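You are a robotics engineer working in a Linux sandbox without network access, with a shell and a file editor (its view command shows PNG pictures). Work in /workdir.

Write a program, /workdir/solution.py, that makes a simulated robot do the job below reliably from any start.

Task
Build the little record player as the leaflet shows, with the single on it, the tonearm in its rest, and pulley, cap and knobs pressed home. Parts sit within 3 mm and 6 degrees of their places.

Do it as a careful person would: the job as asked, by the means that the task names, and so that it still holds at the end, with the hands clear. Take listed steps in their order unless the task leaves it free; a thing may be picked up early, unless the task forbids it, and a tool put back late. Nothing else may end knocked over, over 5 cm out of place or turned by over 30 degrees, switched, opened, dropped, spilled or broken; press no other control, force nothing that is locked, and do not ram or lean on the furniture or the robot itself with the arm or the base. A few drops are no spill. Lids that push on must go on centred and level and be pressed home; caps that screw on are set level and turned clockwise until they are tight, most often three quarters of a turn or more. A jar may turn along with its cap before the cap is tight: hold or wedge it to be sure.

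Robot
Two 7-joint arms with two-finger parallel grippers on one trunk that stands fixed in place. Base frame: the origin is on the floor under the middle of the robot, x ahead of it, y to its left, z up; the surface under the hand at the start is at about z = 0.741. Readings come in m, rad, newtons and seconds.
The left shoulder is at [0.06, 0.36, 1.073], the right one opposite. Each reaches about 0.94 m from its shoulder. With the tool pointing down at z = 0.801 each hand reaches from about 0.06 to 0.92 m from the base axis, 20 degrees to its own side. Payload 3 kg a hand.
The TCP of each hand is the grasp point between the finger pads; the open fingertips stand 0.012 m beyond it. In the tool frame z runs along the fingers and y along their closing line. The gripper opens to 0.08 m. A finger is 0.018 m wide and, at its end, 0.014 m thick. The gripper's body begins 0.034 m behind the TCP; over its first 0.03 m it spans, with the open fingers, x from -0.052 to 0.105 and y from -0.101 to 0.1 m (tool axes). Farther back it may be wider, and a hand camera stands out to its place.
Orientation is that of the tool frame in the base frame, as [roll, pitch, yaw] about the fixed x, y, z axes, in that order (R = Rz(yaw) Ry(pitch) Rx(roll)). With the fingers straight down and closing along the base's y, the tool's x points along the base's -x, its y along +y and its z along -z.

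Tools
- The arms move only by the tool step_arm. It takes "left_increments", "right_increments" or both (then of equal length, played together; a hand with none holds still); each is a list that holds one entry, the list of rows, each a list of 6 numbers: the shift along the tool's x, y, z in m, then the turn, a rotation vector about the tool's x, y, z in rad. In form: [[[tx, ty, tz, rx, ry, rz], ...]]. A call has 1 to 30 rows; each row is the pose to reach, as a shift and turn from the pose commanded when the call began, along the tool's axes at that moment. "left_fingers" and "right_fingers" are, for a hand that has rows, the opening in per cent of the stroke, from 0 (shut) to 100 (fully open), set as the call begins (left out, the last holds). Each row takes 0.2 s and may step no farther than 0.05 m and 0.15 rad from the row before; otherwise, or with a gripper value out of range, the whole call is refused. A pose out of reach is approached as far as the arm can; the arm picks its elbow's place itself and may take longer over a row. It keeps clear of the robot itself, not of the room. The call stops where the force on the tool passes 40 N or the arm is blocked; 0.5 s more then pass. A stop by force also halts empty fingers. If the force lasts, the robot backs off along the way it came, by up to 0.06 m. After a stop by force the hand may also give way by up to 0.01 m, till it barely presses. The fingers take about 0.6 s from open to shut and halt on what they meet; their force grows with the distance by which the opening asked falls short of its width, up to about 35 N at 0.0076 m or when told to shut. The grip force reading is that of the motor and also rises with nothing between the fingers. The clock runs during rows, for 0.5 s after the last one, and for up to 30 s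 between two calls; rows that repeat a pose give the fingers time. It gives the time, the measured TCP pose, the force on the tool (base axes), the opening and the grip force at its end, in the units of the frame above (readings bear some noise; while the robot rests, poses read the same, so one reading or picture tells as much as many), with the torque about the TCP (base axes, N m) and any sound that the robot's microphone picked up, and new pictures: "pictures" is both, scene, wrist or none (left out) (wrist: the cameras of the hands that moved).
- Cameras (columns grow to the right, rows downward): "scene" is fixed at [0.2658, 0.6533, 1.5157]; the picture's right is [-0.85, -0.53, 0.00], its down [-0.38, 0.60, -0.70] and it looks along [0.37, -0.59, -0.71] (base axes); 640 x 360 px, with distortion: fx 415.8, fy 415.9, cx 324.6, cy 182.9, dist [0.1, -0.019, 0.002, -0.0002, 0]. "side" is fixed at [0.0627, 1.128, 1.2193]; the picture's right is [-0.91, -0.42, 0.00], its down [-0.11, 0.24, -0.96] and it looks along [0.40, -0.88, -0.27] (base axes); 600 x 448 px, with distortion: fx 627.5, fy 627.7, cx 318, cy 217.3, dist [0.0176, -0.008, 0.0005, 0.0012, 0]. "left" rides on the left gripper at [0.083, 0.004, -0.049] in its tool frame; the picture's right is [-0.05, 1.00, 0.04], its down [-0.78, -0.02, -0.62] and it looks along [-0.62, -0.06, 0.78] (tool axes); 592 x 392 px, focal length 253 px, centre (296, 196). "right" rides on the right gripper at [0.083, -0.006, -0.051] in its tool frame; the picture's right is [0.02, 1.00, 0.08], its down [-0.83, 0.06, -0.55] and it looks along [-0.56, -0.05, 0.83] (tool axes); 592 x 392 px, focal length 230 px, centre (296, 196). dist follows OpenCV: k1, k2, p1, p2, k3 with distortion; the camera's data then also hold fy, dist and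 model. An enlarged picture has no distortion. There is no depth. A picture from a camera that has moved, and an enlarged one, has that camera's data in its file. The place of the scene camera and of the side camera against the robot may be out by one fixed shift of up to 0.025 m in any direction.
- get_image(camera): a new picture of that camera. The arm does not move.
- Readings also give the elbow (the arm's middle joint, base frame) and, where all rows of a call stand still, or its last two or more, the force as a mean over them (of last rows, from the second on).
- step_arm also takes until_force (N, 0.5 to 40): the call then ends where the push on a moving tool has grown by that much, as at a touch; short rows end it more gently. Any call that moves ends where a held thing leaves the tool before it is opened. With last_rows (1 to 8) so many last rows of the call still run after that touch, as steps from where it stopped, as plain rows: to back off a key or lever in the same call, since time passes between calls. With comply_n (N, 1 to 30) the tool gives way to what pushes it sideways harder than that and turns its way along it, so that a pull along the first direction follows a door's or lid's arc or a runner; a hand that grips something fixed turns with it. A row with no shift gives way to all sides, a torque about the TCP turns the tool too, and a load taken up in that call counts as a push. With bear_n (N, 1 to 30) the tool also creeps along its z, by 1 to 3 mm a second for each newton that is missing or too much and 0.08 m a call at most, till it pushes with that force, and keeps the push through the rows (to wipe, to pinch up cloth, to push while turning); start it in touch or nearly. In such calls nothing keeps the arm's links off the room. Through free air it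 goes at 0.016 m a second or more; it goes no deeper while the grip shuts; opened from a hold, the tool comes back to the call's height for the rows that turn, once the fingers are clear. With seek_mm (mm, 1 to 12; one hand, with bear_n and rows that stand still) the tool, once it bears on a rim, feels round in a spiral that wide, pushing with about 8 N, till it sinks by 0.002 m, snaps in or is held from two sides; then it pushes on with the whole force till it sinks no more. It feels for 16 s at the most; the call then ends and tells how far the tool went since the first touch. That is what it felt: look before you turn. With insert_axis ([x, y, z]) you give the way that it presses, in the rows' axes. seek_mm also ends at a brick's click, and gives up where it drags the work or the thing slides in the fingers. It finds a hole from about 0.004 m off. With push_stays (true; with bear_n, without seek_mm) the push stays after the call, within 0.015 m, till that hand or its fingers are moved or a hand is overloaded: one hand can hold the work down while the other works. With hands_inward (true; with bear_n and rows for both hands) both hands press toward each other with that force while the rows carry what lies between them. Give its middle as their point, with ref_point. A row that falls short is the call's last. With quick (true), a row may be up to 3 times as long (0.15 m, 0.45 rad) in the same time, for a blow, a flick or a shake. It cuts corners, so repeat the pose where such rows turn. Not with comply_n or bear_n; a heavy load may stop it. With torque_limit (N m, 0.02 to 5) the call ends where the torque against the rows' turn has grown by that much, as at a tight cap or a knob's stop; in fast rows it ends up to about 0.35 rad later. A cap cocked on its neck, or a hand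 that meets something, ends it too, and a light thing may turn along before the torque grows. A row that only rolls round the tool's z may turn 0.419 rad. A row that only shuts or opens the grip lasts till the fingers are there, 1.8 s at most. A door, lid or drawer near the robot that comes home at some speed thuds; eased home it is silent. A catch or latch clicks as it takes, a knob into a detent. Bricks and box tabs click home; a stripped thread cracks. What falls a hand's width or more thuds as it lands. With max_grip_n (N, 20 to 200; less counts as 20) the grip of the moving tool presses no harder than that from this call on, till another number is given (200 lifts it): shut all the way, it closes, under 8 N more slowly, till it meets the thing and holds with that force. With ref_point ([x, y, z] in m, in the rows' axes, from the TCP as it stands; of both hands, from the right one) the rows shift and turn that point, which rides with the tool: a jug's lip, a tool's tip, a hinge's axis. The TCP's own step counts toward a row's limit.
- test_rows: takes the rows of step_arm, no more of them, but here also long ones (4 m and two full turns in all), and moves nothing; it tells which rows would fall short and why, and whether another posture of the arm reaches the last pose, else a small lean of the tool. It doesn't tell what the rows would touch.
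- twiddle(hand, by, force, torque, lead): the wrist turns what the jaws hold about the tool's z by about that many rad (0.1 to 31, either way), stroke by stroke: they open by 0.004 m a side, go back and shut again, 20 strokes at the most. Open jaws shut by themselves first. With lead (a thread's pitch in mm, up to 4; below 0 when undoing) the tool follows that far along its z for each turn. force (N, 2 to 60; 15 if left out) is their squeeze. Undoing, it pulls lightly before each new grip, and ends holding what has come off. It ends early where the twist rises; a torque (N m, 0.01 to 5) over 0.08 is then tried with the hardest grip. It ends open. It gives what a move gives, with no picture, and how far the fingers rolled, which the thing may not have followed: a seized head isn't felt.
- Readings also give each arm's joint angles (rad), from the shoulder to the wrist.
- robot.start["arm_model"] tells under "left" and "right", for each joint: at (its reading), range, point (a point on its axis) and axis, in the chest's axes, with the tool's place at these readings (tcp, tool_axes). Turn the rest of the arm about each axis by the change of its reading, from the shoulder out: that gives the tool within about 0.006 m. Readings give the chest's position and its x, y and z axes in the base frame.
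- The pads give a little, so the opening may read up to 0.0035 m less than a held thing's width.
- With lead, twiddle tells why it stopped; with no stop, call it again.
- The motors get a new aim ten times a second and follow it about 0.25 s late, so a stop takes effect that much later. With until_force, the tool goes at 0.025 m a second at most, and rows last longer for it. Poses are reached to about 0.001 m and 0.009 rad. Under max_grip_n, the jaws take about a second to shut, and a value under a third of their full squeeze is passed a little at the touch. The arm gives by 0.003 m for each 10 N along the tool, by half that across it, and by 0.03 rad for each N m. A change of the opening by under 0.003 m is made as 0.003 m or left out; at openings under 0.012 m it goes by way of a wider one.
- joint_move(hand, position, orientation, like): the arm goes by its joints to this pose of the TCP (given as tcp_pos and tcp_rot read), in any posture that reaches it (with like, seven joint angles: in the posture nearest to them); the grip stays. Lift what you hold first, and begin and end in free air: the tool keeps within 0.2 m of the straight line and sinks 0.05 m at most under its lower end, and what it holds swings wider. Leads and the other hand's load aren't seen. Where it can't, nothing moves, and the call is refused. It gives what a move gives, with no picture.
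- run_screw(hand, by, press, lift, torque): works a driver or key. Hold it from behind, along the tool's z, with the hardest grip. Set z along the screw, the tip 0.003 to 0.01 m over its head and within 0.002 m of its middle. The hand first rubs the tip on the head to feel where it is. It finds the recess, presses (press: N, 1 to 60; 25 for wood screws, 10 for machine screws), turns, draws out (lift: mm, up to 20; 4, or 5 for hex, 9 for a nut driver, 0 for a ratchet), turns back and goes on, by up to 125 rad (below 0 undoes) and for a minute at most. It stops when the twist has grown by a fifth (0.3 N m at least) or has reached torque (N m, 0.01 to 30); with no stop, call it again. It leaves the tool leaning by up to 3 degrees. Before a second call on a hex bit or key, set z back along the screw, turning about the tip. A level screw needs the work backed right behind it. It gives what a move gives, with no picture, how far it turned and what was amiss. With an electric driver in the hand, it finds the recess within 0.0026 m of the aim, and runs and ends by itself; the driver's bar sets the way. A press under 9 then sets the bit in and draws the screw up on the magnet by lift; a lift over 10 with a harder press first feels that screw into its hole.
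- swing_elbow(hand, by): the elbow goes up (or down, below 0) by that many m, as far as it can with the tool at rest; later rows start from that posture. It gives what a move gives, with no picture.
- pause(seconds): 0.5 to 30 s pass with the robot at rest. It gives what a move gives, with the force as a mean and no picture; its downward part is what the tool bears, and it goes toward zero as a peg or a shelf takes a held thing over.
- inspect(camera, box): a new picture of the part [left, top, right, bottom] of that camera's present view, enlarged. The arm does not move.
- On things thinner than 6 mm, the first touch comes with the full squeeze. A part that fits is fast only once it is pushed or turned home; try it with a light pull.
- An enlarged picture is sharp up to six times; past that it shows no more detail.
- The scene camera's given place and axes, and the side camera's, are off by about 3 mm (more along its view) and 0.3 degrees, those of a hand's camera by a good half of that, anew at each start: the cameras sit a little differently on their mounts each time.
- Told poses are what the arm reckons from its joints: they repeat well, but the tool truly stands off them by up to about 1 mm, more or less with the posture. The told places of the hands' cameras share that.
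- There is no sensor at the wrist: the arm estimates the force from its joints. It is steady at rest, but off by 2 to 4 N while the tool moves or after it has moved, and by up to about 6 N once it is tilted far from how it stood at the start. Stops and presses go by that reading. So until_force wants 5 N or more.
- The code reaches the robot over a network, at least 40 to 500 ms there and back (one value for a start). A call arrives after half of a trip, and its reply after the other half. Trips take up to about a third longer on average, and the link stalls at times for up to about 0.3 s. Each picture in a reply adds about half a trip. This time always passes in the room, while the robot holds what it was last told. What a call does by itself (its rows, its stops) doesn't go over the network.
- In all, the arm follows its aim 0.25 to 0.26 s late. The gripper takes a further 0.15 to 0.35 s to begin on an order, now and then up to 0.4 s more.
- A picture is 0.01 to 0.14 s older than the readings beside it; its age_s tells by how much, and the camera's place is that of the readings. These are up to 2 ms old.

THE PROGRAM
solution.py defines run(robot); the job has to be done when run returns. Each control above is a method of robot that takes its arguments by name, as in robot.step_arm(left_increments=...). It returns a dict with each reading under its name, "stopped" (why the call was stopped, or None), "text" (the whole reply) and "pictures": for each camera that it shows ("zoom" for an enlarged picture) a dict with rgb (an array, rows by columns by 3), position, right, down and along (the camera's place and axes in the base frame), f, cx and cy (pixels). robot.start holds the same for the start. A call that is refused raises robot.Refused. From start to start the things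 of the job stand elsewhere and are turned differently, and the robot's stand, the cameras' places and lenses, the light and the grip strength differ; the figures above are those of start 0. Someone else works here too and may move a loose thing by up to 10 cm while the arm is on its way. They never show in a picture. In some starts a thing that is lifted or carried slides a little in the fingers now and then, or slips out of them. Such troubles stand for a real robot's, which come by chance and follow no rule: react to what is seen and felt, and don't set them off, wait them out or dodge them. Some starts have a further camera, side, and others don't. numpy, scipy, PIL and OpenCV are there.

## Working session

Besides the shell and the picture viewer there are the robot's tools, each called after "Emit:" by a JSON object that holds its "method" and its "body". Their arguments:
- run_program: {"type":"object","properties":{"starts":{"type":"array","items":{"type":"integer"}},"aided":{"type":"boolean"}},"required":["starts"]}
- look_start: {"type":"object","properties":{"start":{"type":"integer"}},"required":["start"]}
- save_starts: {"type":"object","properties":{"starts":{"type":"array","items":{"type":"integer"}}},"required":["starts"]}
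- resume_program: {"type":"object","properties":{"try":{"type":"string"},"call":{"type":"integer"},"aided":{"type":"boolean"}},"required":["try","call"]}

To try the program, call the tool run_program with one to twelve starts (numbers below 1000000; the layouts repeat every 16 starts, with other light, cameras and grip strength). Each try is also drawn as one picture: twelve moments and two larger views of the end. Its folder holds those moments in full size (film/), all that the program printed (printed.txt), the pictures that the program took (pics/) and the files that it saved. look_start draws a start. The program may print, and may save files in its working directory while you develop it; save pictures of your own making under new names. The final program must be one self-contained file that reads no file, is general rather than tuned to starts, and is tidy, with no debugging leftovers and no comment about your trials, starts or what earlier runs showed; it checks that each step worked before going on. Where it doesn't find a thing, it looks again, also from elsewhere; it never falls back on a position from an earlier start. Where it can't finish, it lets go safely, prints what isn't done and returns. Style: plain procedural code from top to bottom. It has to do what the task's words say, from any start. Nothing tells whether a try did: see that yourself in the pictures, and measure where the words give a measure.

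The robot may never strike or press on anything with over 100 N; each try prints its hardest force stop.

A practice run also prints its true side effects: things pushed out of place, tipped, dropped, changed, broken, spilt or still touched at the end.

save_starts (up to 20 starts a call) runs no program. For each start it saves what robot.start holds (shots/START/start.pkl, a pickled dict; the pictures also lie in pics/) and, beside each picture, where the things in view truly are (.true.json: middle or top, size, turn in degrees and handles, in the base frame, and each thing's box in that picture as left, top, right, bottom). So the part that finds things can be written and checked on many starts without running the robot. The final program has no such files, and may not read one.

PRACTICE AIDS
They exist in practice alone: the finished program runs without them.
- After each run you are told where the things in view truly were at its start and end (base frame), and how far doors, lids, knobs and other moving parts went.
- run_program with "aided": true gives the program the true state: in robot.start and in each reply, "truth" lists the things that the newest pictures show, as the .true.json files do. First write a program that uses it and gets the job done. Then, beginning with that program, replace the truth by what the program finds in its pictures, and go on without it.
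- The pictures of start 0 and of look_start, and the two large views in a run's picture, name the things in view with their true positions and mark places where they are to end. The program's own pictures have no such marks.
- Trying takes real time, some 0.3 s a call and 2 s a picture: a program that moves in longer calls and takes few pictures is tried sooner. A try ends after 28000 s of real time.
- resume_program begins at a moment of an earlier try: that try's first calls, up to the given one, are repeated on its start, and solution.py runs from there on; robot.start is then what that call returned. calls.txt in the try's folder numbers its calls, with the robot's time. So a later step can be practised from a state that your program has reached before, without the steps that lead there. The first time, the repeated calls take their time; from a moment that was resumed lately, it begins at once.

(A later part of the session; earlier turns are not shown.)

Emit:
{"method": "run_program", "body": {"starts": [97,100,101,102,103,104,105,107,108,109,110,111], "aided": true}}

```text
start 97: the program ran to its end; ended at 116 s after 100 calls; force stops 0; side effects: none; picture: runs/007_start97/film.png
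truly, at the start (base frame, m): record player plinth middle [0.621, 0.137, 0.803], turned -88.0 degrees; idler wheel middle [0.383, 0.359, 0.759], turned 90.0 degrees; white bearing ring middle [0.432, 0.46, 0.758], turned 5.0 degrees; spoked platter middle [0.547, 0.384, 0.761], turned -71.0 degrees; yellow single adaptor middle [0.46, 0.294, 0.76], turned 68.0 degrees; vinyl single middle [0.649, -0.159, 0.789], turned 104.0 degrees; arm pillar middle [0.463, -0.24, 0.768], turned -37.0 degrees; red arm rest middle [0.51, -0.207, 0.774], turned 22.0 degrees; tonearm middle [0.444, 0.13, 0.777], turned -174.0 degrees; brass counterweight middle [0.68, -0.26, 0.76], turned -10.0 degrees; motor pulley middle [0.383, 0.472, 0.76], turned 83.0 degrees; steel pivot cap middle [0.439, -0.145, 0.761], turned 81.0 degrees; cream knob middle [0.412, 0.055, 0.761], turned -104.0 degrees; cream knob middle [0.448, -0.096, 0.761], turned 106.0 degrees; record player project board middle [0.569, 0.121, 0.769], turned -84.0 degrees
truly, at the end (base frame, m): record player plinth middle [0.621, 0.137, 0.803], turned -88.0 degrees; idler wheel middle [0.383, 0.359, 0.759], turned 90.0 degrees; white bearing ring middle [0.432, 0.46, 0.758], turned 5.0 degrees; spoked platter middle [0.547, 0.384, 0.761], turned -71.0 degrees; yellow single adaptor middle [0.46, 0.294, 0.76], turned 68.0 degrees; vinyl single middle [0.649, -0.159, 0.789], turned 104.0 degrees; arm pillar middle [0.463, -0.24, 0.768], turned -37.0 degrees; red arm rest middle [0.51, -0.207, 0.774], turned 22.0 degrees; tonearm middle [0.444, 0.13, 0.777], turned -174.0 degrees; brass counterweight middle [0.68, -0.26, 0.76], turned -10.0 degrees; motor pulley middle [0.383, 0.472, 0.76], turned 83.0 degrees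; steel pivot cap middle [0.439, -0.145, 0.761], turned 81.0 degrees; cream knob middle [0.412, 0.055, 0.761], turned -104.0 degrees; cream knob middle [0.448, -0.096, 0.761], turned 106.0 degrees
real 87.72183680534363 9431.39863562584

start 100: the program ran to its end; ended at 96 s after 100 calls; force stops 0; side effects: none; picture: runs/007_start100/film.png
truly, at the start (base frame, m): record player plinth middle [0.671, 0.002, 0.803], turned -91.0 degrees; idler wheel middle [0.486, -0.018, 0.76], turned 64.0 degrees; white bearing ring middle [0.549, 0.206, 0.759], turned -160.0 degrees; spoked platter middle [0.68, 0.324, 0.763], turned 178.0 degrees; yellow single adaptor middle [0.512, 0.187, 0.762], turned -34.0 degrees; vinyl single middle [0.678, -0.28, 0.79], turned -83.0 degrees; arm pillar middle [0.559, -0.219, 0.77], turned -138.0 degrees; red arm rest middle [0.458, -0.171, 0.765], turned 129.0 degrees; tonearm middle [0.509, 0.017, 0.778], turned 179.0 degrees; brass counterweight middle [0.63, -0.174, 0.762], turned 42.0 degrees; motor pulley middle [0.569, 0.301, 0.762], turned -12.0 degrees; steel pivot cap middle [0.554, -0.308, 0.763], turned 154.0 degrees; cream knob middle [0.495, -0.16, 0.763], turned -79.0 degrees; cream knob middle [0.609, -0.385, 0.763], turned -66.0 degrees; record player project board middle [0.627, -0.005, 0.77], turned -91.0 degrees; duster middle [0.797, -0.566, 0.761], its own corners [[0.739, -0.545, 0.758], [0.744, -0.627, 0.747], [0.878, -0.501, 0.747], [0.826, -0.429, 0.749]], 32% lying open
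truly, at the end (base frame, m): record player plinth middle [0.671, 0.002, 0.803], turned -91.0 degrees; idler wheel middle [0.486, -0.018, 0.76], turned 64.0 degrees; white bearing ring middle [0.549, 0.206, 0.759], turned -160.0 degrees; spoked platter middle [0.68, 0.324, 0.763], turned 178.0 degrees; yellow single adaptor middle [0.512, 0.187, 0.762], turned -34.0 degrees; vinyl single middle [0.678, -0.28, 0.79], turned -83.0 degrees; arm pillar middle [0.559, -0.219, 0.77], turned -138.0 degrees; red arm rest middle [0.458, -0.171, 0.765], turned 129.0 degrees; tonearm middle [0.509, 0.017, 0.778], turned 179.0 degrees; brass counterweight middle [0.63, -0.174, 0.762], turned 42.0 degrees; motor pulley middle [0.569, 0.301, 0.762], turned -12.0 degrees; steel pivot cap middle [0.554, -0.308, 0.763], turned 154.0 degrees; cream knob middle [0.495, -0.16, 0.763], turned -79.0 degrees; cream knob middle [0.609, -0.385, 0.763], turned -66.0 degrees
real 72.70361828804016 9480.519478559494

start 101: the program ran to its end; ended at 99 s after 100 calls; force stops 0; side effects: none; picture: runs/007_start101/film.png
truly, at the start (base frame, m): record player plinth middle [0.623, -0.198, 0.799], turned -103.0 degrees; idler wheel middle [0.511, 0.19, 0.756], turned -27.0 degrees; white bearing ring middle [0.574, 0.058, 0.755], turned 167.0 degrees; spoked platter middle [0.704, 0.137, 0.759], turned 52.0 degrees; yellow single adaptor middle [0.471, 0.025, 0.757], turned 136.0 degrees; vinyl single middle [0.604, -0.449, 0.786], turned -91.0 degrees; arm pillar middle [0.384, -0.356, 0.756], turned -13.0 degrees; red arm rest middle [0.384, -0.42, 0.761], turned -42.0 degrees; tonearm middle [0.462, -0.135, 0.774], turned 175.0 degrees; brass counterweight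 middle [0.378, -0.505, 0.748], turned -140.0 degrees; motor pulley middle [0.479, 0.208, 0.758], turned -91.0 degrees; steel pivot cap middle [0.417, -0.48, 0.759], turned 148.0 degrees; cream knob middle [0.526, -0.574, 0.749], turned 145.0 degrees; cream knob middle [0.41, -0.45, 0.759], turned 164.0 degrees; record player project board middle [0.58, -0.166, 0.766], turned -95.0 degrees
truly, at the end (base frame, m): record player plinth middle [0.623, -0.198, 0.799], turned -103.0 degrees; idler wheel middle [0.511, 0.19, 0.756], turned -27.0 degrees; white bearing ring middle [0.574, 0.058, 0.755], turned 167.0 degrees; spoked platter middle [0.704, 0.137, 0.759], turned 52.0 degrees; yellow single adaptor middle [0.471, 0.025, 0.757], turned 136.0 degrees; vinyl single middle [0.604, -0.449, 0.786], turned -91.0 degrees; arm pillar middle [0.384, -0.356, 0.756], turned -13.0 degrees; red arm rest middle [0.384, -0.42, 0.761], turned -42.0 degrees; tonearm middle [0.462, -0.135, 0.774], turned 175.0 degrees; brass counterweight middle [0.378, -0.505, 0.748], turned -140.0 degrees; motor pulley middle [0.479, 0.208, 0.758], turned -91.0 degrees; steel pivot cap middle [0.417, -0.48, 0.759], turned 148.0 degrees; cream knob middle [0.526, -0.574, 0.749], turned 145.0 degrees; cream knob middle [0.41, -0.45, 0.759], turned 164.0 degrees
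real 72.63532280921936 9476.366704702377

start 102: the program ran to its end; ended at 149 s after 100 calls; force stops 0; side effects: none; picture: runs/007_start102/film.png
truly, at the start (base frame, m): record player plinth middle [0.615, -0.036, 0.797], turned -80.0 degrees; idler wheel middle [0.47, 0.26, 0.753], turned 120.0 degrees; white bearing ring middle [0.568, 0.136, 0.752], turned -25.0 degrees; spoked platter middle [0.616, 0.292, 0.756], turned 129.0 degrees; yellow single adaptor middle [0.447, 0.119, 0.754], turned 141.0 degrees; vinyl single middle [0.666, -0.34, 0.784], turned 93.0 degrees; arm pillar middle [0.683, -0.216, 0.763], turned -175.0 degrees; red arm rest middle [0.416, -0.131, 0.758], turned -176.0 degrees; tonearm middle [0.461, -0.046, 0.772], turned -175.0 degrees; brass counterweight middle [0.466, -0.335, 0.755], turned 85.0 degrees; motor pulley middle [0.485, 0.159, 0.755], turned -167.0 degrees; steel pivot cap middle [0.492, -0.452, 0.756], turned 171.0 degrees; cream knob middle [0.691, -0.428, 0.756], turned -56.0 degrees; cream knob middle [0.607, -0.418, 0.756], turned 34.0 degrees; record player leaflet middle [0.919, 0.065, 0.865], turned -84.0 degrees; record player project board middle [0.587, -0.056, 0.763], turned -85.0 degrees
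truly, at the end (base frame, m): record player plinth middle [0.615, -0.036, 0.797], turned -80.0 degrees; idler wheel middle [0.47, 0.26, 0.753], turned 120.0 degrees; white bearing ring middle [0.568, 0.136, 0.752], turned -25.0 degrees; spoked platter middle [0.616, 0.292, 0.756], turned 129.0 degrees; yellow single adaptor middle [0.447, 0.119, 0.754], turned 141.0 degrees; vinyl single middle [0.666, -0.34, 0.784], turned 93.0 degrees; arm pillar middle [0.683, -0.216, 0.763], turned -175.0 degrees; red arm rest middle [0.416, -0.131, 0.758], turned -176.0 degrees; tonearm middle [0.461, -0.046, 0.772], turned -175.0 degrees; brass counterweight middle [0.466, -0.335, 0.755], turned 85.0 degrees; motor pulley middle [0.485, 0.159, 0.755], turned -167.0 degrees; steel pivot cap middle [0.492, -0.452, 0.756], turned 171.0 degrees; cream knob middle [0.691, -0.428, 0.756], turned -56.0 degrees; cream knob middle [0.607, -0.418, 0.756], turned 34.0 degrees; purple band t-shirt middle [0.718, 0.554, 0.781], its own corners (two of the hem, then the upper outer ends) [[0.587, 0.542, 0.742], [0.723, 0.579, 0.739], [0.626, 0.422, 0.739], [0.633, 0.61, 0.739]], the middle of its top edge [0.848, 0.537, 0.743], 13% lying open
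real 100.81623649597168 9466.864969015121

start 103: the program ran to its end; ended at 103 s after 100 calls; force stops 0; side effects: none; picture: runs/007_start103/film.png
truly, at the start (base frame, m): record player plinth middle [0.62, 0.08, 0.787], turned -101.0 degrees; idler wheel middle [0.533, 0.351, 0.746], turned 115.0 degrees; white bearing ring middle [0.517, 0.426, 0.745], turned 20.0 degrees; spoked platter middle [0.679, 0.304, 0.749], turned 175.0 degrees; yellow single adaptor middle [0.48, 0.249, 0.747], turned -95.0 degrees; vinyl single middle [0.631, -0.211, 0.775], turned 74.0 degrees; arm pillar middle [0.72, -0.181, 0.755], turned 78.0 degrees; red arm rest middle [0.421, -0.069, 0.751], turned -162.0 degrees; tonearm middle [0.476, 0.084, 0.763], turned 177.0 degrees; brass counterweight middle [0.495, -0.114, 0.748], turned -123.0 degrees; motor pulley middle [0.657, -0.11, 0.748], turned -118.0 degrees; steel pivot cap middle [0.545, 0.399, 0.749], turned -22.0 degrees; cream knob middle [0.564, -0.118, 0.749], turned -78.0 degrees; cream knob middle [0.484, -0.178, 0.749], turned 92.0 degrees; record player project board middle [0.591, 0.059, 0.756], turned -93.0 degrees
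truly, at the end (base frame, m): record player plinth middle [0.62, 0.08, 0.787], turned -101.0 degrees; idler wheel middle [0.533, 0.351, 0.746], turned 115.0 degrees; white bearing ring middle [0.517, 0.426, 0.745], turned 20.0 degrees; spoked platter middle [0.679, 0.304, 0.749], turned 175.0 degrees; yellow single adaptor middle [0.48, 0.249, 0.747], turned -95.0 degrees; vinyl single middle [0.631, -0.211, 0.775], turned 74.0 degrees; arm pillar middle [0.72, -0.181, 0.755], turned 78.0 degrees; red arm rest middle [0.421, -0.069, 0.751], turned -162.0 degrees; tonearm middle [0.476, 0.084, 0.763], turned 177.0 degrees; brass counterweight middle [0.495, -0.114, 0.748], turned -123.0 degrees; motor pulley middle [0.657, -0.11, 0.748], turned -118.0 degrees; steel pivot cap middle [0.545, 0.399, 0.749], turned -22.0 degrees; cream knob middle [0.564, -0.118, 0.749], turned -78.0 degrees; cream knob middle [0.484, -0.178, 0.749], turned 92.0 degrees
real 76.50639176368713 9488.39389181137

start 104: the program ran to its end; ended at 104 s after 100 calls; force stops 0; side effects: none; picture: runs/007_start104/film.png
truly, at the start (base frame, m): record player plinth middle [0.589, -0.021, 0.805], turned -101.0 degrees; idler wheel middle [0.681, 0.153, 0.764], turned -10.0 degrees; white bearing ring middle [0.407, 0.113, 0.763], turned -6.0 degrees; spoked platter middle [0.571, 0.284, 0.767], turned 179.0 degrees; yellow single adaptor middle [0.43, 0.149, 0.765], turned -67.0 degrees; vinyl single middle [0.597, -0.297, 0.793], turned 94.0 degrees; arm pillar middle [0.442, -0.196, 0.773], turned -38.0 degrees; red arm rest middle [0.36, -0.179, 0.769], turned 116.0 degrees; tonearm middle [0.426, -0.005, 0.782], turned -180.0 degrees; brass counterweight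 middle [0.491, -0.201, 0.766], turned -83.0 degrees; motor pulley middle [0.547, -0.406, 0.766], turned 30.0 degrees; steel pivot cap middle [0.395, -0.388, 0.767], turned 15.0 degrees; cream knob middle [0.662, -0.213, 0.767], turned 129.0 degrees; cream knob middle [0.4, 0.315, 0.767], turned -32.0 degrees; record player project board middle [0.543, -0.024, 0.774], turned -90.0 degrees; record player leaflet middle [0.86, 0.145, 0.883], turned -81.0 degrees
truly, at the end (base frame, m): record player plinth middle [0.589, -0.021, 0.805], turned -101.0 degrees; idler wheel middle [0.681, 0.153, 0.764], turned -10.0 degrees; white bearing ring middle [0.407, 0.113, 0.763], turned -6.0 degrees; spoked platter middle [0.571, 0.284, 0.767], turned 179.0 degrees; yellow single adaptor middle [0.43, 0.149, 0.765], turned -67.0 degrees; vinyl single middle [0.597, -0.297, 0.793], turned 94.0 degrees; arm pillar middle [0.442, -0.196, 0.773], turned -38.0 degrees; red arm rest middle [0.36, -0.179, 0.769], turned 116.0 degrees; tonearm middle [0.426, -0.005, 0.782], turned -180.0 degrees; brass counterweight middle [0.491, -0.201, 0.766], turned -83.0 degrees; motor pulley middle [0.547, -0.406, 0.766], turned 30.0 degrees; steel pivot cap middle [0.395, -0.388, 0.767], turned 15.0 degrees; cream knob middle [0.662, -0.213, 0.767], turned 129.0 degrees; cream knob middle [0.4, 0.315, 0.767], turned -32.0 degrees; purple band t-shirt middle [0.728, 0.556, 0.793], its own corners (two of the hem, then the upper outer ends) [[0.597, 0.558, 0.754], [0.736, 0.581, 0.751], [0.624, 0.435, 0.751], [0.65, 0.621, 0.751]], the middle of its top edge [0.856, 0.526, 0.755], 13% lying open; duster middle [0.706, -0.598, 0.765], its own corners [[0.648, -0.577, 0.762], [0.653, -0.659, 0.75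], [0.787, -0.533, 0.75], [0.736, -0.461, 0.752]], 32% lying open
real 85.2296359539032 9418.62048792839

start 105: the program ran to its end; ended at 95 s after 100 calls; force stops 0; side effects: none; picture: runs/007_start105/film.png
truly, at the start (base frame, m): record player plinth middle [0.638, 0.037, 0.798], turned -95.0 degrees; idler wheel middle [0.494, 0.302, 0.756], turned 17.0 degrees; white bearing ring middle [0.429, 0.215, 0.755], turned 147.0 degrees; spoked platter middle [0.629, 0.303, 0.759], turned -136.0 degrees; yellow single adaptor middle [0.482, 0.164, 0.758], turned 17.0 degrees; vinyl single middle [0.689, -0.246, 0.785], turned 113.0 degrees; arm pillar middle [0.548, -0.353, 0.765], turned 43.0 degrees; red arm rest middle [0.495, -0.255, 0.77], turned -87.0 degrees; tonearm middle [0.485, 0.022, 0.774], turned -173.0 degrees; brass counterweight middle [0.645, -0.396, 0.749], turned 50.0 degrees; motor pulley middle [0.645, 0.196, 0.758], turned -148.0 degrees; steel pivot cap middle [0.482, -0.327, 0.75], turned 66.0 degrees; cream knob middle [0.482, -0.116, 0.759], turned 95.0 degrees; cream knob middle [0.596, -0.212, 0.759], turned -126.0 degrees; record player project board middle [0.604, 0.016, 0.766], turned -83.0 degrees
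truly, at the end (base frame, m): record player plinth middle [0.638, 0.037, 0.798], turned -95.0 degrees; idler wheel middle [0.494, 0.302, 0.756], turned 17.0 degrees; white bearing ring middle [0.429, 0.215, 0.755], turned 147.0 degrees; spoked platter middle [0.629, 0.303, 0.759], turned -136.0 degrees; yellow single adaptor middle [0.482, 0.164, 0.758], turned 17.0 degrees; vinyl single middle [0.689, -0.246, 0.785], turned 113.0 degrees; arm pillar middle [0.548, -0.353, 0.765], turned 43.0 degrees; red arm rest middle [0.495, -0.255, 0.77], turned -87.0 degrees; tonearm middle [0.485, 0.022, 0.774], turned -173.0 degrees; brass counterweight middle [0.645, -0.396, 0.749], turned 50.0 degrees; motor pulley middle [0.645, 0.196, 0.758], turned -148.0 degrees; steel pivot cap middle [0.482, -0.327, 0.75], turned 66.0 degrees; cream knob middle [0.482, -0.116, 0.759], turned 95.0 degrees; cream knob middle [0.596, -0.212, 0.759], turned -126.0 degrees
real 78.88369631767273 9380.702401161194

start 107: the program ran to its end; ended at 101 s after 100 calls; force stops 0; side effects: none; picture: runs/007_start107/film.png
truly, at the start (base frame, m): record player plinth middle [0.655, -0.022, 0.791], turned -93.0 degrees; idler wheel middle [0.477, 0.074, 0.747], turned 57.0 degrees; white bearing ring middle [0.477, 0.123, 0.746], turned 20.0 degrees; spoked platter middle [0.665, 0.296, 0.75], turned 88.0 degrees; yellow single adaptor middle [0.533, 0.167, 0.748], turned -82.0 degrees; vinyl single middle [0.678, -0.304, 0.777], turned 87.0 degrees; arm pillar middle [0.482, -0.115, 0.757], turned 68.0 degrees; red arm rest middle [0.448, -0.283, 0.752], turned -158.0 degrees; tonearm middle [0.511, 0.019, 0.764], turned -13.0 degrees; brass counterweight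 middle [0.573, -0.238, 0.749], turned -139.0 degrees; motor pulley middle [0.495, 0.268, 0.749], turned -39.0 degrees; steel pivot cap middle [0.522, -0.309, 0.75], turned 55.0 degrees; cream knob middle [0.475, -0.176, 0.75], turned -30.0 degrees; cream knob middle [0.77, -0.219, 0.75], turned 139.0 degrees; record player project board middle [0.629, -0.019, 0.757], turned -91.0 degrees; record player leaflet middle [0.947, 0.167, 0.866], turned -95.0 degrees
truly, at the end (base frame, m): record player plinth middle [0.655, -0.022, 0.791], turned -93.0 degrees; idler wheel middle [0.477, 0.074, 0.747], turned 57.0 degrees; white bearing ring middle [0.477, 0.123, 0.746], turned 20.0 degrees; spoked platter middle [0.665, 0.296, 0.75], turned 88.0 degrees; yellow single adaptor middle [0.533, 0.167, 0.748], turned -82.0 degrees; vinyl single middle [0.678, -0.304, 0.777], turned 87.0 degrees; arm pillar middle [0.482, -0.115, 0.757], turned 68.0 degrees; red arm rest middle [0.448, -0.283, 0.752], turned -158.0 degrees; tonearm middle [0.511, 0.019, 0.764], turned -13.0 degrees; brass counterweight middle [0.573, -0.238, 0.749], turned -139.0 degrees; motor pulley middle [0.495, 0.268, 0.749], turned -39.0 degrees; steel pivot cap middle [0.522, -0.309, 0.75], turned 55.0 degrees; cream knob middle [0.475, -0.176, 0.75], turned -30.0 degrees; cream knob middle [0.77, -0.219, 0.75], turned 139.0 degrees
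real 83.29877591133118 9418.101630687714

start 108: the program ran to its end; ended at 106 s after 100 calls; force stops 0; side effects: none; picture: runs/007_start108/film.png
truly, at the start (base frame, m): record player plinth middle [0.572, -0.044, 0.799], turned -94.0 degrees; idler wheel middle [0.406, 0.168, 0.755], turned 75.0 degrees; white bearing ring middle [0.467, 0.327, 0.754], turned 132.0 degrees; spoked platter middle [0.609, 0.223, 0.758], turned -160.0 degrees; yellow single adaptor middle [0.437, 0.107, 0.757], turned 122.0 degrees; vinyl single middle [0.55, -0.354, 0.786], turned 76.0 degrees; arm pillar middle [0.337, -0.442, 0.765], turned 126.0 degrees; red arm rest middle [0.433, -0.286, 0.77], turned -23.0 degrees; tonearm middle [0.4, -0.037, 0.774], turned 175.0 degrees; brass counterweight middle [0.55, -0.247, 0.757], turned -122.0 degrees; motor pulley middle [0.4, 0.258, 0.757], turned 108.0 degrees; steel pivot cap middle [0.353, -0.343, 0.758], turned 65.0 degrees; cream knob middle [0.386, -0.272, 0.758], turned 142.0 degrees; cream knob middle [0.329, -0.233, 0.748], turned -159.0 degrees; record player project board middle [0.521, -0.068, 0.765], turned -95.0 degrees; duster middle [0.65, -0.639, 0.756], its own corners [[0.595, -0.614, 0.753], [0.594, -0.696, 0.741], [0.736, -0.581, 0.741], [0.69, -0.505, 0.743]], 32% lying open
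truly, at the end (base frame, m): record player plinth middle [0.572, -0.044, 0.799], turned -94.0 degrees; idler wheel middle [0.406, 0.168, 0.755], turned 75.0 degrees; white bearing ring middle [0.467, 0.327, 0.754], turned 132.0 degrees; spoked platter middle [0.609, 0.223, 0.758], turned -160.0 degrees; yellow single adaptor middle [0.437, 0.107, 0.757], turned 122.0 degrees; vinyl single middle [0.55, -0.354, 0.786], turned 76.0 degrees; arm pillar middle [0.337, -0.442, 0.765], turned 126.0 degrees; red arm rest middle [0.433, -0.286, 0.77], turned -23.0 degrees; tonearm middle [0.4, -0.037, 0.774], turned 175.0 degrees; brass counterweight middle [0.55, -0.247, 0.757], turned -122.0 degrees; motor pulley middle [0.4, 0.258, 0.757], turned 108.0 degrees; steel pivot cap middle [0.353, -0.343, 0.758], turned 65.0 degrees; cream knob middle [0.386, -0.272, 0.758], turned 142.0 degrees; cream knob middle [0.329, -0.233, 0.748], turned -159.0 degrees; duster middle [0.65, -0.639, 0.756], its own corners [[0.595, -0.614, 0.753], [0.594, -0.696, 0.741], [0.736, -0.581, 0.741], [0.69, -0.505, 0.743]], 32% lying open; purple band t-shirt middle [0.754, 0.511, 0.784], its own corners (two of the hem, then the upper outer ends) [[0.624, 0.522, 0.745], [0.764, 0.534, 0.742], [0.642, 0.397, 0.742], [0.681, 0.581, 0.742]], the middle of its top edge [0.88, 0.471, 0.746], 13% lying open
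real 85.52522087097168 9441.210491657257

start 109: the program ran to its end; ended at 117 s after 100 calls; force stops 0; side effects: none; picture: runs/007_start109/film.png
truly, at the start (base frame, m): record player plinth middle [0.737, 0.017, 0.802], turned -88.0 degrees; idler wheel middle [0.66, 0.233, 0.757], turned 91.0 degrees; white bearing ring middle [0.556, 0.245, 0.756], turned 47.0 degrees; spoked platter middle [0.775, 0.329, 0.76], turned 79.0 degrees; yellow single adaptor middle [0.551, 0.157, 0.759], turned -16.0 degrees; vinyl single middle [0.75, -0.3, 0.788], turned -109.0 degrees; arm pillar middle [0.656, -0.191, 0.767], turned 89.0 degrees; red arm rest middle [0.531, -0.046, 0.772], turned 34.0 degrees; tonearm middle [0.564, 0.006, 0.776], turned -178.0 degrees; brass counterweight middle [0.65, -0.299, 0.759], turned -75.0 degrees; motor pulley middle [0.643, 0.287, 0.759], turned -138.0 degrees; steel pivot cap middle [0.546, -0.232, 0.76], turned -147.0 degrees; cream knob middle [0.84, -0.242, 0.76], turned -69.0 degrees; cream knob middle [0.69, -0.375, 0.76], turned 71.0 degrees; record player project board middle [0.689, -0.011, 0.768], turned -88.0 degrees
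truly, at the end (base frame, m): record player plinth middle [0.737, 0.017, 0.802], turned -88.0 degrees; idler wheel middle [0.66, 0.233, 0.757], turned 91.0 degrees; white bearing ring middle [0.556, 0.245, 0.756], turned 47.0 degrees; spoked platter middle [0.775, 0.329, 0.76], turned 79.0 degrees; yellow single adaptor middle [0.551, 0.157, 0.759], turned -16.0 degrees; vinyl single middle [0.75, -0.3, 0.788], turned -109.0 degrees; arm pillar middle [0.656, -0.191, 0.767], turned 89.0 degrees; red arm rest middle [0.531, -0.046, 0.772], turned 34.0 degrees; tonearm middle [0.564, 0.006, 0.776], turned -178.0 degrees; brass counterweight middle [0.65, -0.299, 0.759], turned -75.0 degrees; motor pulley middle [0.643, 0.287, 0.759], turned -138.0 degrees; steel pivot cap middle [0.546, -0.232, 0.76], turned -147.0 degrees; cream knob middle [0.84, -0.242, 0.76], turned -69.0 degrees; cream knob middle [0.69, -0.375, 0.76], turned 71.0 degrees
real 90.83425712585449 9375.111130475998

start 110: the program ran to its end; ended at 102 s after 100 calls; force stops 0; side effects: none; picture: runs/007_start110/film.png
truly, at the start (base frame, m): record player plinth middle [0.554, 0.066, 0.786], turned -80.0 degrees; idler wheel middle [0.357, 0.309, 0.745], turned -89.0 degrees; white bearing ring middle [0.593, 0.307, 0.744], turned 142.0 degrees; spoked platter middle [0.543, 0.426, 0.747], turned -56.0 degrees; yellow single adaptor middle [0.421, 0.212, 0.746], turned -175.0 degrees; vinyl single middle [0.587, -0.218, 0.774], turned -61.0 degrees; arm pillar middle [0.484, -0.314, 0.754], turned 5.0 degrees; red arm rest middle [0.345, 0.03, 0.749], turned 36.0 degrees; tonearm middle [0.403, 0.078, 0.761], turned -6.0 degrees; brass counterweight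 middle [0.674, -0.199, 0.746], turned -163.0 degrees; motor pulley middle [0.446, 0.289, 0.746], turned 52.0 degrees; steel pivot cap middle [0.393, -0.231, 0.747], turned 109.0 degrees; cream knob middle [0.396, -0.35, 0.743], turned 102.0 degrees; cream knob middle [0.45, -0.359, 0.738], turned -51.0 degrees; record player leaflet middle [0.802, 0.186, 0.868], turned -83.0 degrees; record player project board middle [0.518, 0.052, 0.754], turned -86.0 degrees
truly, at the end (base frame, m): record player plinth middle [0.554, 0.066, 0.786], turned -80.0 degrees; idler wheel middle [0.357, 0.309, 0.745], turned -89.0 degrees; white bearing ring middle [0.593, 0.307, 0.744], turned 142.0 degrees; spoked platter middle [0.543, 0.426, 0.747], turned -56.0 degrees; yellow single adaptor middle [0.421, 0.212, 0.746], turned -175.0 degrees; vinyl single middle [0.587, -0.218, 0.774], turned -61.0 degrees; arm pillar middle [0.484, -0.314, 0.754], turned 5.0 degrees; red arm rest middle [0.345, 0.03, 0.749], turned 36.0 degrees; tonearm middle [0.403, 0.078, 0.761], turned -6.0 degrees; brass counterweight middle [0.674, -0.199, 0.746], turned -163.0 degrees; motor pulley middle [0.446, 0.289, 0.746], turned 52.0 degrees; steel pivot cap middle [0.393, -0.231, 0.747], turned 109.0 degrees; cream knob middle [0.396, -0.35, 0.743], turned 102.0 degrees; cream knob middle [0.45, -0.359, 0.738], turned -51.0 degrees
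real 85.1448290348053 9391.426216363907

start 111: the program ran to its end; ended at 113 s after 100 calls; force stops 0; side effects: none; picture: runs/007_start111/film.png
truly, at the start (base frame, m): record player plinth middle [0.737, 0.064, 0.795], turned -101.0 degrees; idler wheel middle [0.571, 0.371, 0.751], turned -36.0 degrees; white bearing ring middle [0.546, 0.288, 0.75], turned -41.0 degrees; spoked platter middle [0.701, 0.367, 0.754], turned 112.0 degrees; yellow single adaptor middle [0.566, 0.205, 0.752], turned 10.0 degrees; vinyl single middle [0.774, -0.232, 0.781], turned 71.0 degrees; arm pillar middle [0.549, -0.311, 0.751], turned 28.0 degrees; red arm rest middle [0.574, -0.227, 0.766], turned 69.0 degrees; tonearm middle [0.583, 0.084, 0.769], turned -12.0 degrees; brass counterweight middle [0.556, -0.111, 0.753], turned 70.0 degrees; motor pulley middle [0.535, 0.135, 0.752], turned 83.0 degrees; steel pivot cap middle [0.656, -0.16, 0.754], turned -55.0 degrees; cream knob middle [0.643, -0.236, 0.754], turned -52.0 degrees; cream knob middle [0.698, -0.134, 0.754], turned 134.0 degrees; record player project board middle [0.699, 0.05, 0.761], turned -86.0 degrees
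truly, at the end (base frame, m): record player plinth middle [0.737, 0.064, 0.795], turned -101.0 degrees; idler wheel middle [0.571, 0.371, 0.751], turned -36.0 degrees; white bearing ring middle [0.546, 0.288, 0.75], turned -41.0 degrees; spoked platter middle [0.701, 0.367, 0.754], turned 112.0 degrees; yellow single adaptor middle [0.566, 0.205, 0.752], turned 10.0 degrees; vinyl single middle [0.774, -0.232, 0.781], turned 71.0 degrees; arm pillar middle [0.549, -0.311, 0.751], turned 28.0 degrees; red arm rest middle [0.574, -0.227, 0.766], turned 69.0 degrees; tonearm middle [0.583, 0.084, 0.769], turned -12.0 degrees; brass counterweight middle [0.556, -0.111, 0.753], turned 70.0 degrees; motor pulley middle [0.535, 0.135, 0.752], turned 83.0 degrees; steel pivot cap middle [0.656, -0.16, 0.754], turned -55.0 degrees; cream knob middle [0.643, -0.236, 0.754], turned -52.0 degrees; cream knob middle [0.698, -0.134, 0.754], turned 134.0 degrees
real 90.33241987228394 9380.94509267807
```

```bash
cd /workdir && cat > dev/ba0.py <<'EOF'
import pickle,numpy as np,cv2
from scipy.optimize import least_squares
from scipy.spatial.transform import Rotation as Rot
L=pickle.load(open('runs/005_start0/log.pkl','rb'))
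picks={('spindle','spindle'):[(250,89),(178,56),(166,66)],('pivot','pivot'):[(246,104),(150,58),(197,66)],('idler','idler'):[(154,138),(131,38),(164,131)],
('motor','idler'):[(315,169),(174,129),(196,80)],('tone','tone'):[(245,137),(178,91),(161,101)],('volume','volume'):[(260,139),(180,98),(166,90)],
('cFL','volume'):[(118,282),(82,93),(205,220)],('cRR','pivot'):[(386,164),(288,226),(138,86)],
('sRL','socket'):[(181,134),(111,85)],('sRR','socket'):[(336,143),(187,70)],('sFR','socket'):[(332,229),(220,136)],('sFL','socket'):[(166,219),(138,153)],
('hub','tail'):[(192,157),(246,114),(222,212)],('pin','tail'):[(361,141),(298,212),(294,73)],
('h1','head'):[(183,96),(238,100),(149,193)],('h1','head'):[(183,96),(307,88),(149,193)],('h2','head'):[(319,107),(353,185),(215,96)],('h3','head'):[(318,158),(276,202),(281,119)],('h4','head'):[(175,148),(238,100),(219,218)],('lift','head'):[(224,202),(195,149),(301,199)],
('b1','head'):[(459,119),None,(262,2)],('b2','head'):[(502,121),None,(249,17)],('b3','head'):[(514,206),None,(366,57)],('b4','head'):[(466,204),None,(377,39)]}
obs=[]
for (n,tag),pp in picks.items():
    V=[l for l in L if l[0]==tag]
    for k,q in enumerate(pp):
        if q is None: continue
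        sc=0.9 if k==0 or tag in('head','tail') else 0.6
        uv=np.array([592,392])-(np.array(q)+.5)/sc-.5
        obs.append((n,*V[k][2],V[k][3],uv))
names=list(dict.fromkeys(o[0] for o in obs))
def res(x,prior=True):
    out=[]
    for n,t,R,p,uv in obs:
        P=x[6+3*names.index(n):][:3]
        c=p['position']+R@x[:3]; Rc=R@Rot.from_rotvec(x[3:6]).as_matrix()@R.T@np.c_[p['right'],p['down'],p['along']]
        q=Rc.T@(P-c); out+=list((np.array([p['cx'],p['cy']])-.5+p['f']*q[:2]/q[2]-uv)*0.13/p['f']*1000)
    return np.r_[out,x[:3]/0.002*0.1,x[3:6]/0.004*0.1]
x0=np.r_[np.zeros(6),np.concatenate([[o[1]-[0,0,0.06] for o in obs if o[0]==n][0] for n in names])]
s=least_squares(res,x0)
print(s.x[:3]*1000,np.degrees(s.x[3:6])); print(s.fun.round(2))
P={n:s.x[6+3*i:][:3] for i,n in enumerate(names)}
c=(P['cFL']+P['cRR'])/2; print(c)
d=P['tone']-P['volume']; a=np.arctan2(d[1],d[0]); print(np.degrees(a)); R=Rot.from_euler('z',a).as_matrix()
for n in names[:12]: print(n,P[n].round(4),(R.T@(P[n]-c)/0.941*1000).round(1))
d=P['hub']-(P['h1']+P['h4'])/2; a=np.arctan2(d[1],d[0])-np.pi/2; print(np.degrees(a)); R=Rot.from_euler('z',a).as_matrix()
for n in names[12:]: print(n,P[n].round(4),(R.T@(P[n]-P['hub'])/0.941*1000).round(1))
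EOF
python3 dev/ba0.py
```

```text
[-3.97056674  2.16652565 -0.95969356] [ 1.37506463 -3.9802505  -0.18463069]
[-0.07 -0.23 -0.26  0.3  -0.13 -0.08 -0.11  0.14 -0.45  0.26 -0.46 -0.45
  0.28 -0.05 -0.17 -0.12 -0.13  0.16 -0.2  -0.28 -0.21  0.36 -0.05 -0.11
  0.09 -0.12  0.01 -0.03  0.05  0.15 -0.   -0.06 -0.11  0.08 -0.08 -0.03
  0.51  0.28  0.23 -0.64  0.06  0.32 -0.25 -1.05 -0.56  0.77 -0.11  0.09
 -1.5  -3.94 -2.18  4.02  1.5   3.98  2.01 -3.71  2.08  5.01  2.61 -4.6
 -1.65 -3.96 -2.26  3.98  0.49  0.29  0.25 -0.63  0.07  0.33 -0.25  0.02
 -0.25  0.28 -0.25 -0.39  0.4  -0.31  0.49 -0.44  0.5   0.74 -0.12 -0.23
 -0.04  0.19  0.07  0.02 -0.12 -0.43 -0.44  0.46 -0.23 -0.09  0.46 -0.13
  0.13 -0.36  0.15  0.48  0.07  0.19  0.09 -0.17 -0.02 -0.02 -0.67  1.3
 -0.47 -1.48  0.3  -0.59  0.21  0.67  0.76 -1.4   0.62  1.72 -0.41  0.75
 -0.34 -0.93 -0.2   0.11 -0.05  0.6  -1.74 -0.08]
[ 0.62344538 -0.04270255  0.81515619]
-89.86387979827363
spindle [ 0.6243 -0.0051  0.8463] [-39.9   1.   33.1]
pivot [ 0.6866 -0.1417  0.859 ] [105.4  66.9  46.6]
idler [ 0.6922 -0.0736  0.8308] [33.  73.  16.6]
motor [ 0.695  -0.0933  0.8255] [54.  75.9 11. ]
tone [ 0.5434 -0.0922  0.8236] [ 52.4 -85.2   9. ]
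volume [0.543  0.0702 0.8234] [-120.2  -85.2    8.8]
cFL [0.527  0.0867 0.8127] [-137.7 -102.2   -2.6]
cRR [ 0.7199 -0.1721  0.8176] [137.7 102.2   2.6]
sRL [ 0.5953 -0.1353  0.8269] [ 98.3 -30.1  12.5]
sRR [ 0.601  -0.1501  0.832 ] [114.1 -24.1  17.9]
sFR [ 0.6078 -0.1503  0.8128] [114.3 -16.9  -2.5]
sFL [ 0.6016 -0.1323  0.8049] [ 95.2 -23.4 -10.9]
-179.50795357636875
hub [ 0.4757 -0.0631  0.7975] [0. 0. 0.]
pin [ 0.476  -0.0912  0.8039] [-0.1 29.9  6.9]
h1 [0.4806 0.0829 0.794 ] [  -6.6 -155.    -3.7]
h2 [0.481  0.0588 0.7943] [  -6.8 -129.5   -3.3]
h3 [0.4682 0.0586 0.7944] [   6.8 -129.3   -3.2]
h4 [0.4682 0.0825 0.794 ] [   6.6 -154.8   -3.7]
lift [0.4582 0.0732 0.7937] [  17.3 -144.9   -4. ]
b1 [0.4834 0.0334 0.795 ] [  -9.1 -102.4   -2.6]
b2 [0.4917 0.0232 0.7853] [-17.8 -91.5 -12.9]
b3 [0.4655 0.0252 0.7885] [ 10.  -93.8  -9.6]
b4 [0.4596 0.0349 0.7976] [ 1.610e+01 -1.042e+02  1.000e-01]
```

```bash
cd /workdir && python3 - <<'EOF'
s=open('dev/ba0.py').read()
s=s.replace("('sRL','socket'):[(181,134),(111,85)],('sRR','socket'):[(336,143),(187,70)],('sFR','socket'):[(332,229),(220,136)],('sFL','socket'):[(166,219),(138,153)]","('sRL','socket'):[(181,134),(187,70)],('sRR','socket'):[(336,143),(220,136)],('sFR','socket'):[(332,229),(138,153)],('sFL','socket'):[(166,219),(111,85)]")
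s=s.replace("('b1','head'):[(459,119),None,(262,2)],('b2','head'):[(502,121),None,(249,17)],('b3','head'):[(514,206),None,(366,57)],('b4','head'):[(466,204),None,(377,39)]","('b1','head'):[(459,119),None,(249,17)],('b2','head'):[(502,121),None,(262,2)],('b3','head'):[(514,206),None,(377,39)],('b4','head'):[(466,204),None,(366,57)]")
s=s.replace("s=least_squares(res,x0)","s=least_squares(res,least_squares(res,x0).x,loss='cauchy',f_scale=0.15)").replace("print(s.fun.round(2))","print(s.fun[:48].round(2))")
open('dev/ba0.py','w').write(s)
EOF
python3 dev/ba0.py
```

```text
[-0.14937461 -0.43070561 -0.27936868] [-0.00472184 -0.05009836  0.02970469]
[-0.1  -0.32  0.06  0.06  0.13  0.01 -0.09 -0.07  0.02  0.09  0.05 -0.01
 -0.01 -0.28 -0.22  0.11 -0.03 -0.01  0.07 -0.31 -0.08  0.01 -0.04  0.05
  0.03 -0.07  0.01 -0.01  0.04  0.09 -0.06 -0.04  0.    0.06  0.02 -0.01
  0.05 -0.06  0.   -0.02  0.03  0.09  0.25 -0.08 -0.07  1.61 -0.04  0.05]
[ 0.6242651  -0.04270366  0.79405052]
-89.81886763007611
spindle [ 0.6244 -0.0054  0.831 ] [-39.7   0.3  39.3]
pivot [ 0.6861 -0.142   0.8445] [105.8  65.3  53.6]
idler [ 0.6919 -0.0727  0.8143] [32.1 71.8 21.6]
motor [ 0.6946 -0.0939  0.8078] [54.6 74.6 14.6]
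tone [ 0.5436 -0.0922  0.8061] [ 52.3 -85.9  12.8]
volume [0.5431 0.0702 0.806 ] [-120.2  -85.9   12.7]
cFL [0.5255 0.0886 0.7941] [-1.399e+02 -1.046e+02  1.000e-01]
cRR [ 0.7231 -0.174   0.794 ] [ 1.399e+02  1.046e+02 -1.000e-01]
sRL [ 0.6099 -0.1307  0.8008] [ 93.5 -15.5   7.2]
sRR [ 0.6098 -0.1533  0.8034] [117.5 -15.7   9.9]
sFR [ 0.5925 -0.1533  0.8037] [117.4 -34.2  10.2]
sFL [ 0.5926 -0.1308  0.8019] [ 93.5 -33.9   8.4]
-179.77020294210595
hub [ 0.4759 -0.0618  0.7781] [0. 0. 0.]
pin [ 0.476  -0.0926  0.7853] [ 0.1 32.7  7.7]
h1 [0.4824 0.0842 0.7741] [  -7.4 -155.1   -4.3]
h2 [0.4824 0.0579 0.7744] [  -7.4 -127.2   -4. ]
h3 [0.4685 0.0577 0.7746] [   7.4 -127.    -3.7]
h4 [0.4683 0.084  0.7746] [   7.4 -154.9   -3.7]
lift [0.4571 0.0739 0.7747] [  19.4 -144.3   -3.6]
b1 [0.4894 0.0284 0.767 ] [-14.6 -95.8 -11.8]
b2 [0.4906 0.019  0.766 ] [-16.  -85.8 -12.9]
b3 [0.4625 0.021  0.7729] [ 14.  -88.1  -5.6]
b4 [0.4615 0.0302 0.7736] [ 14.9 -97.8  -4.8]
```

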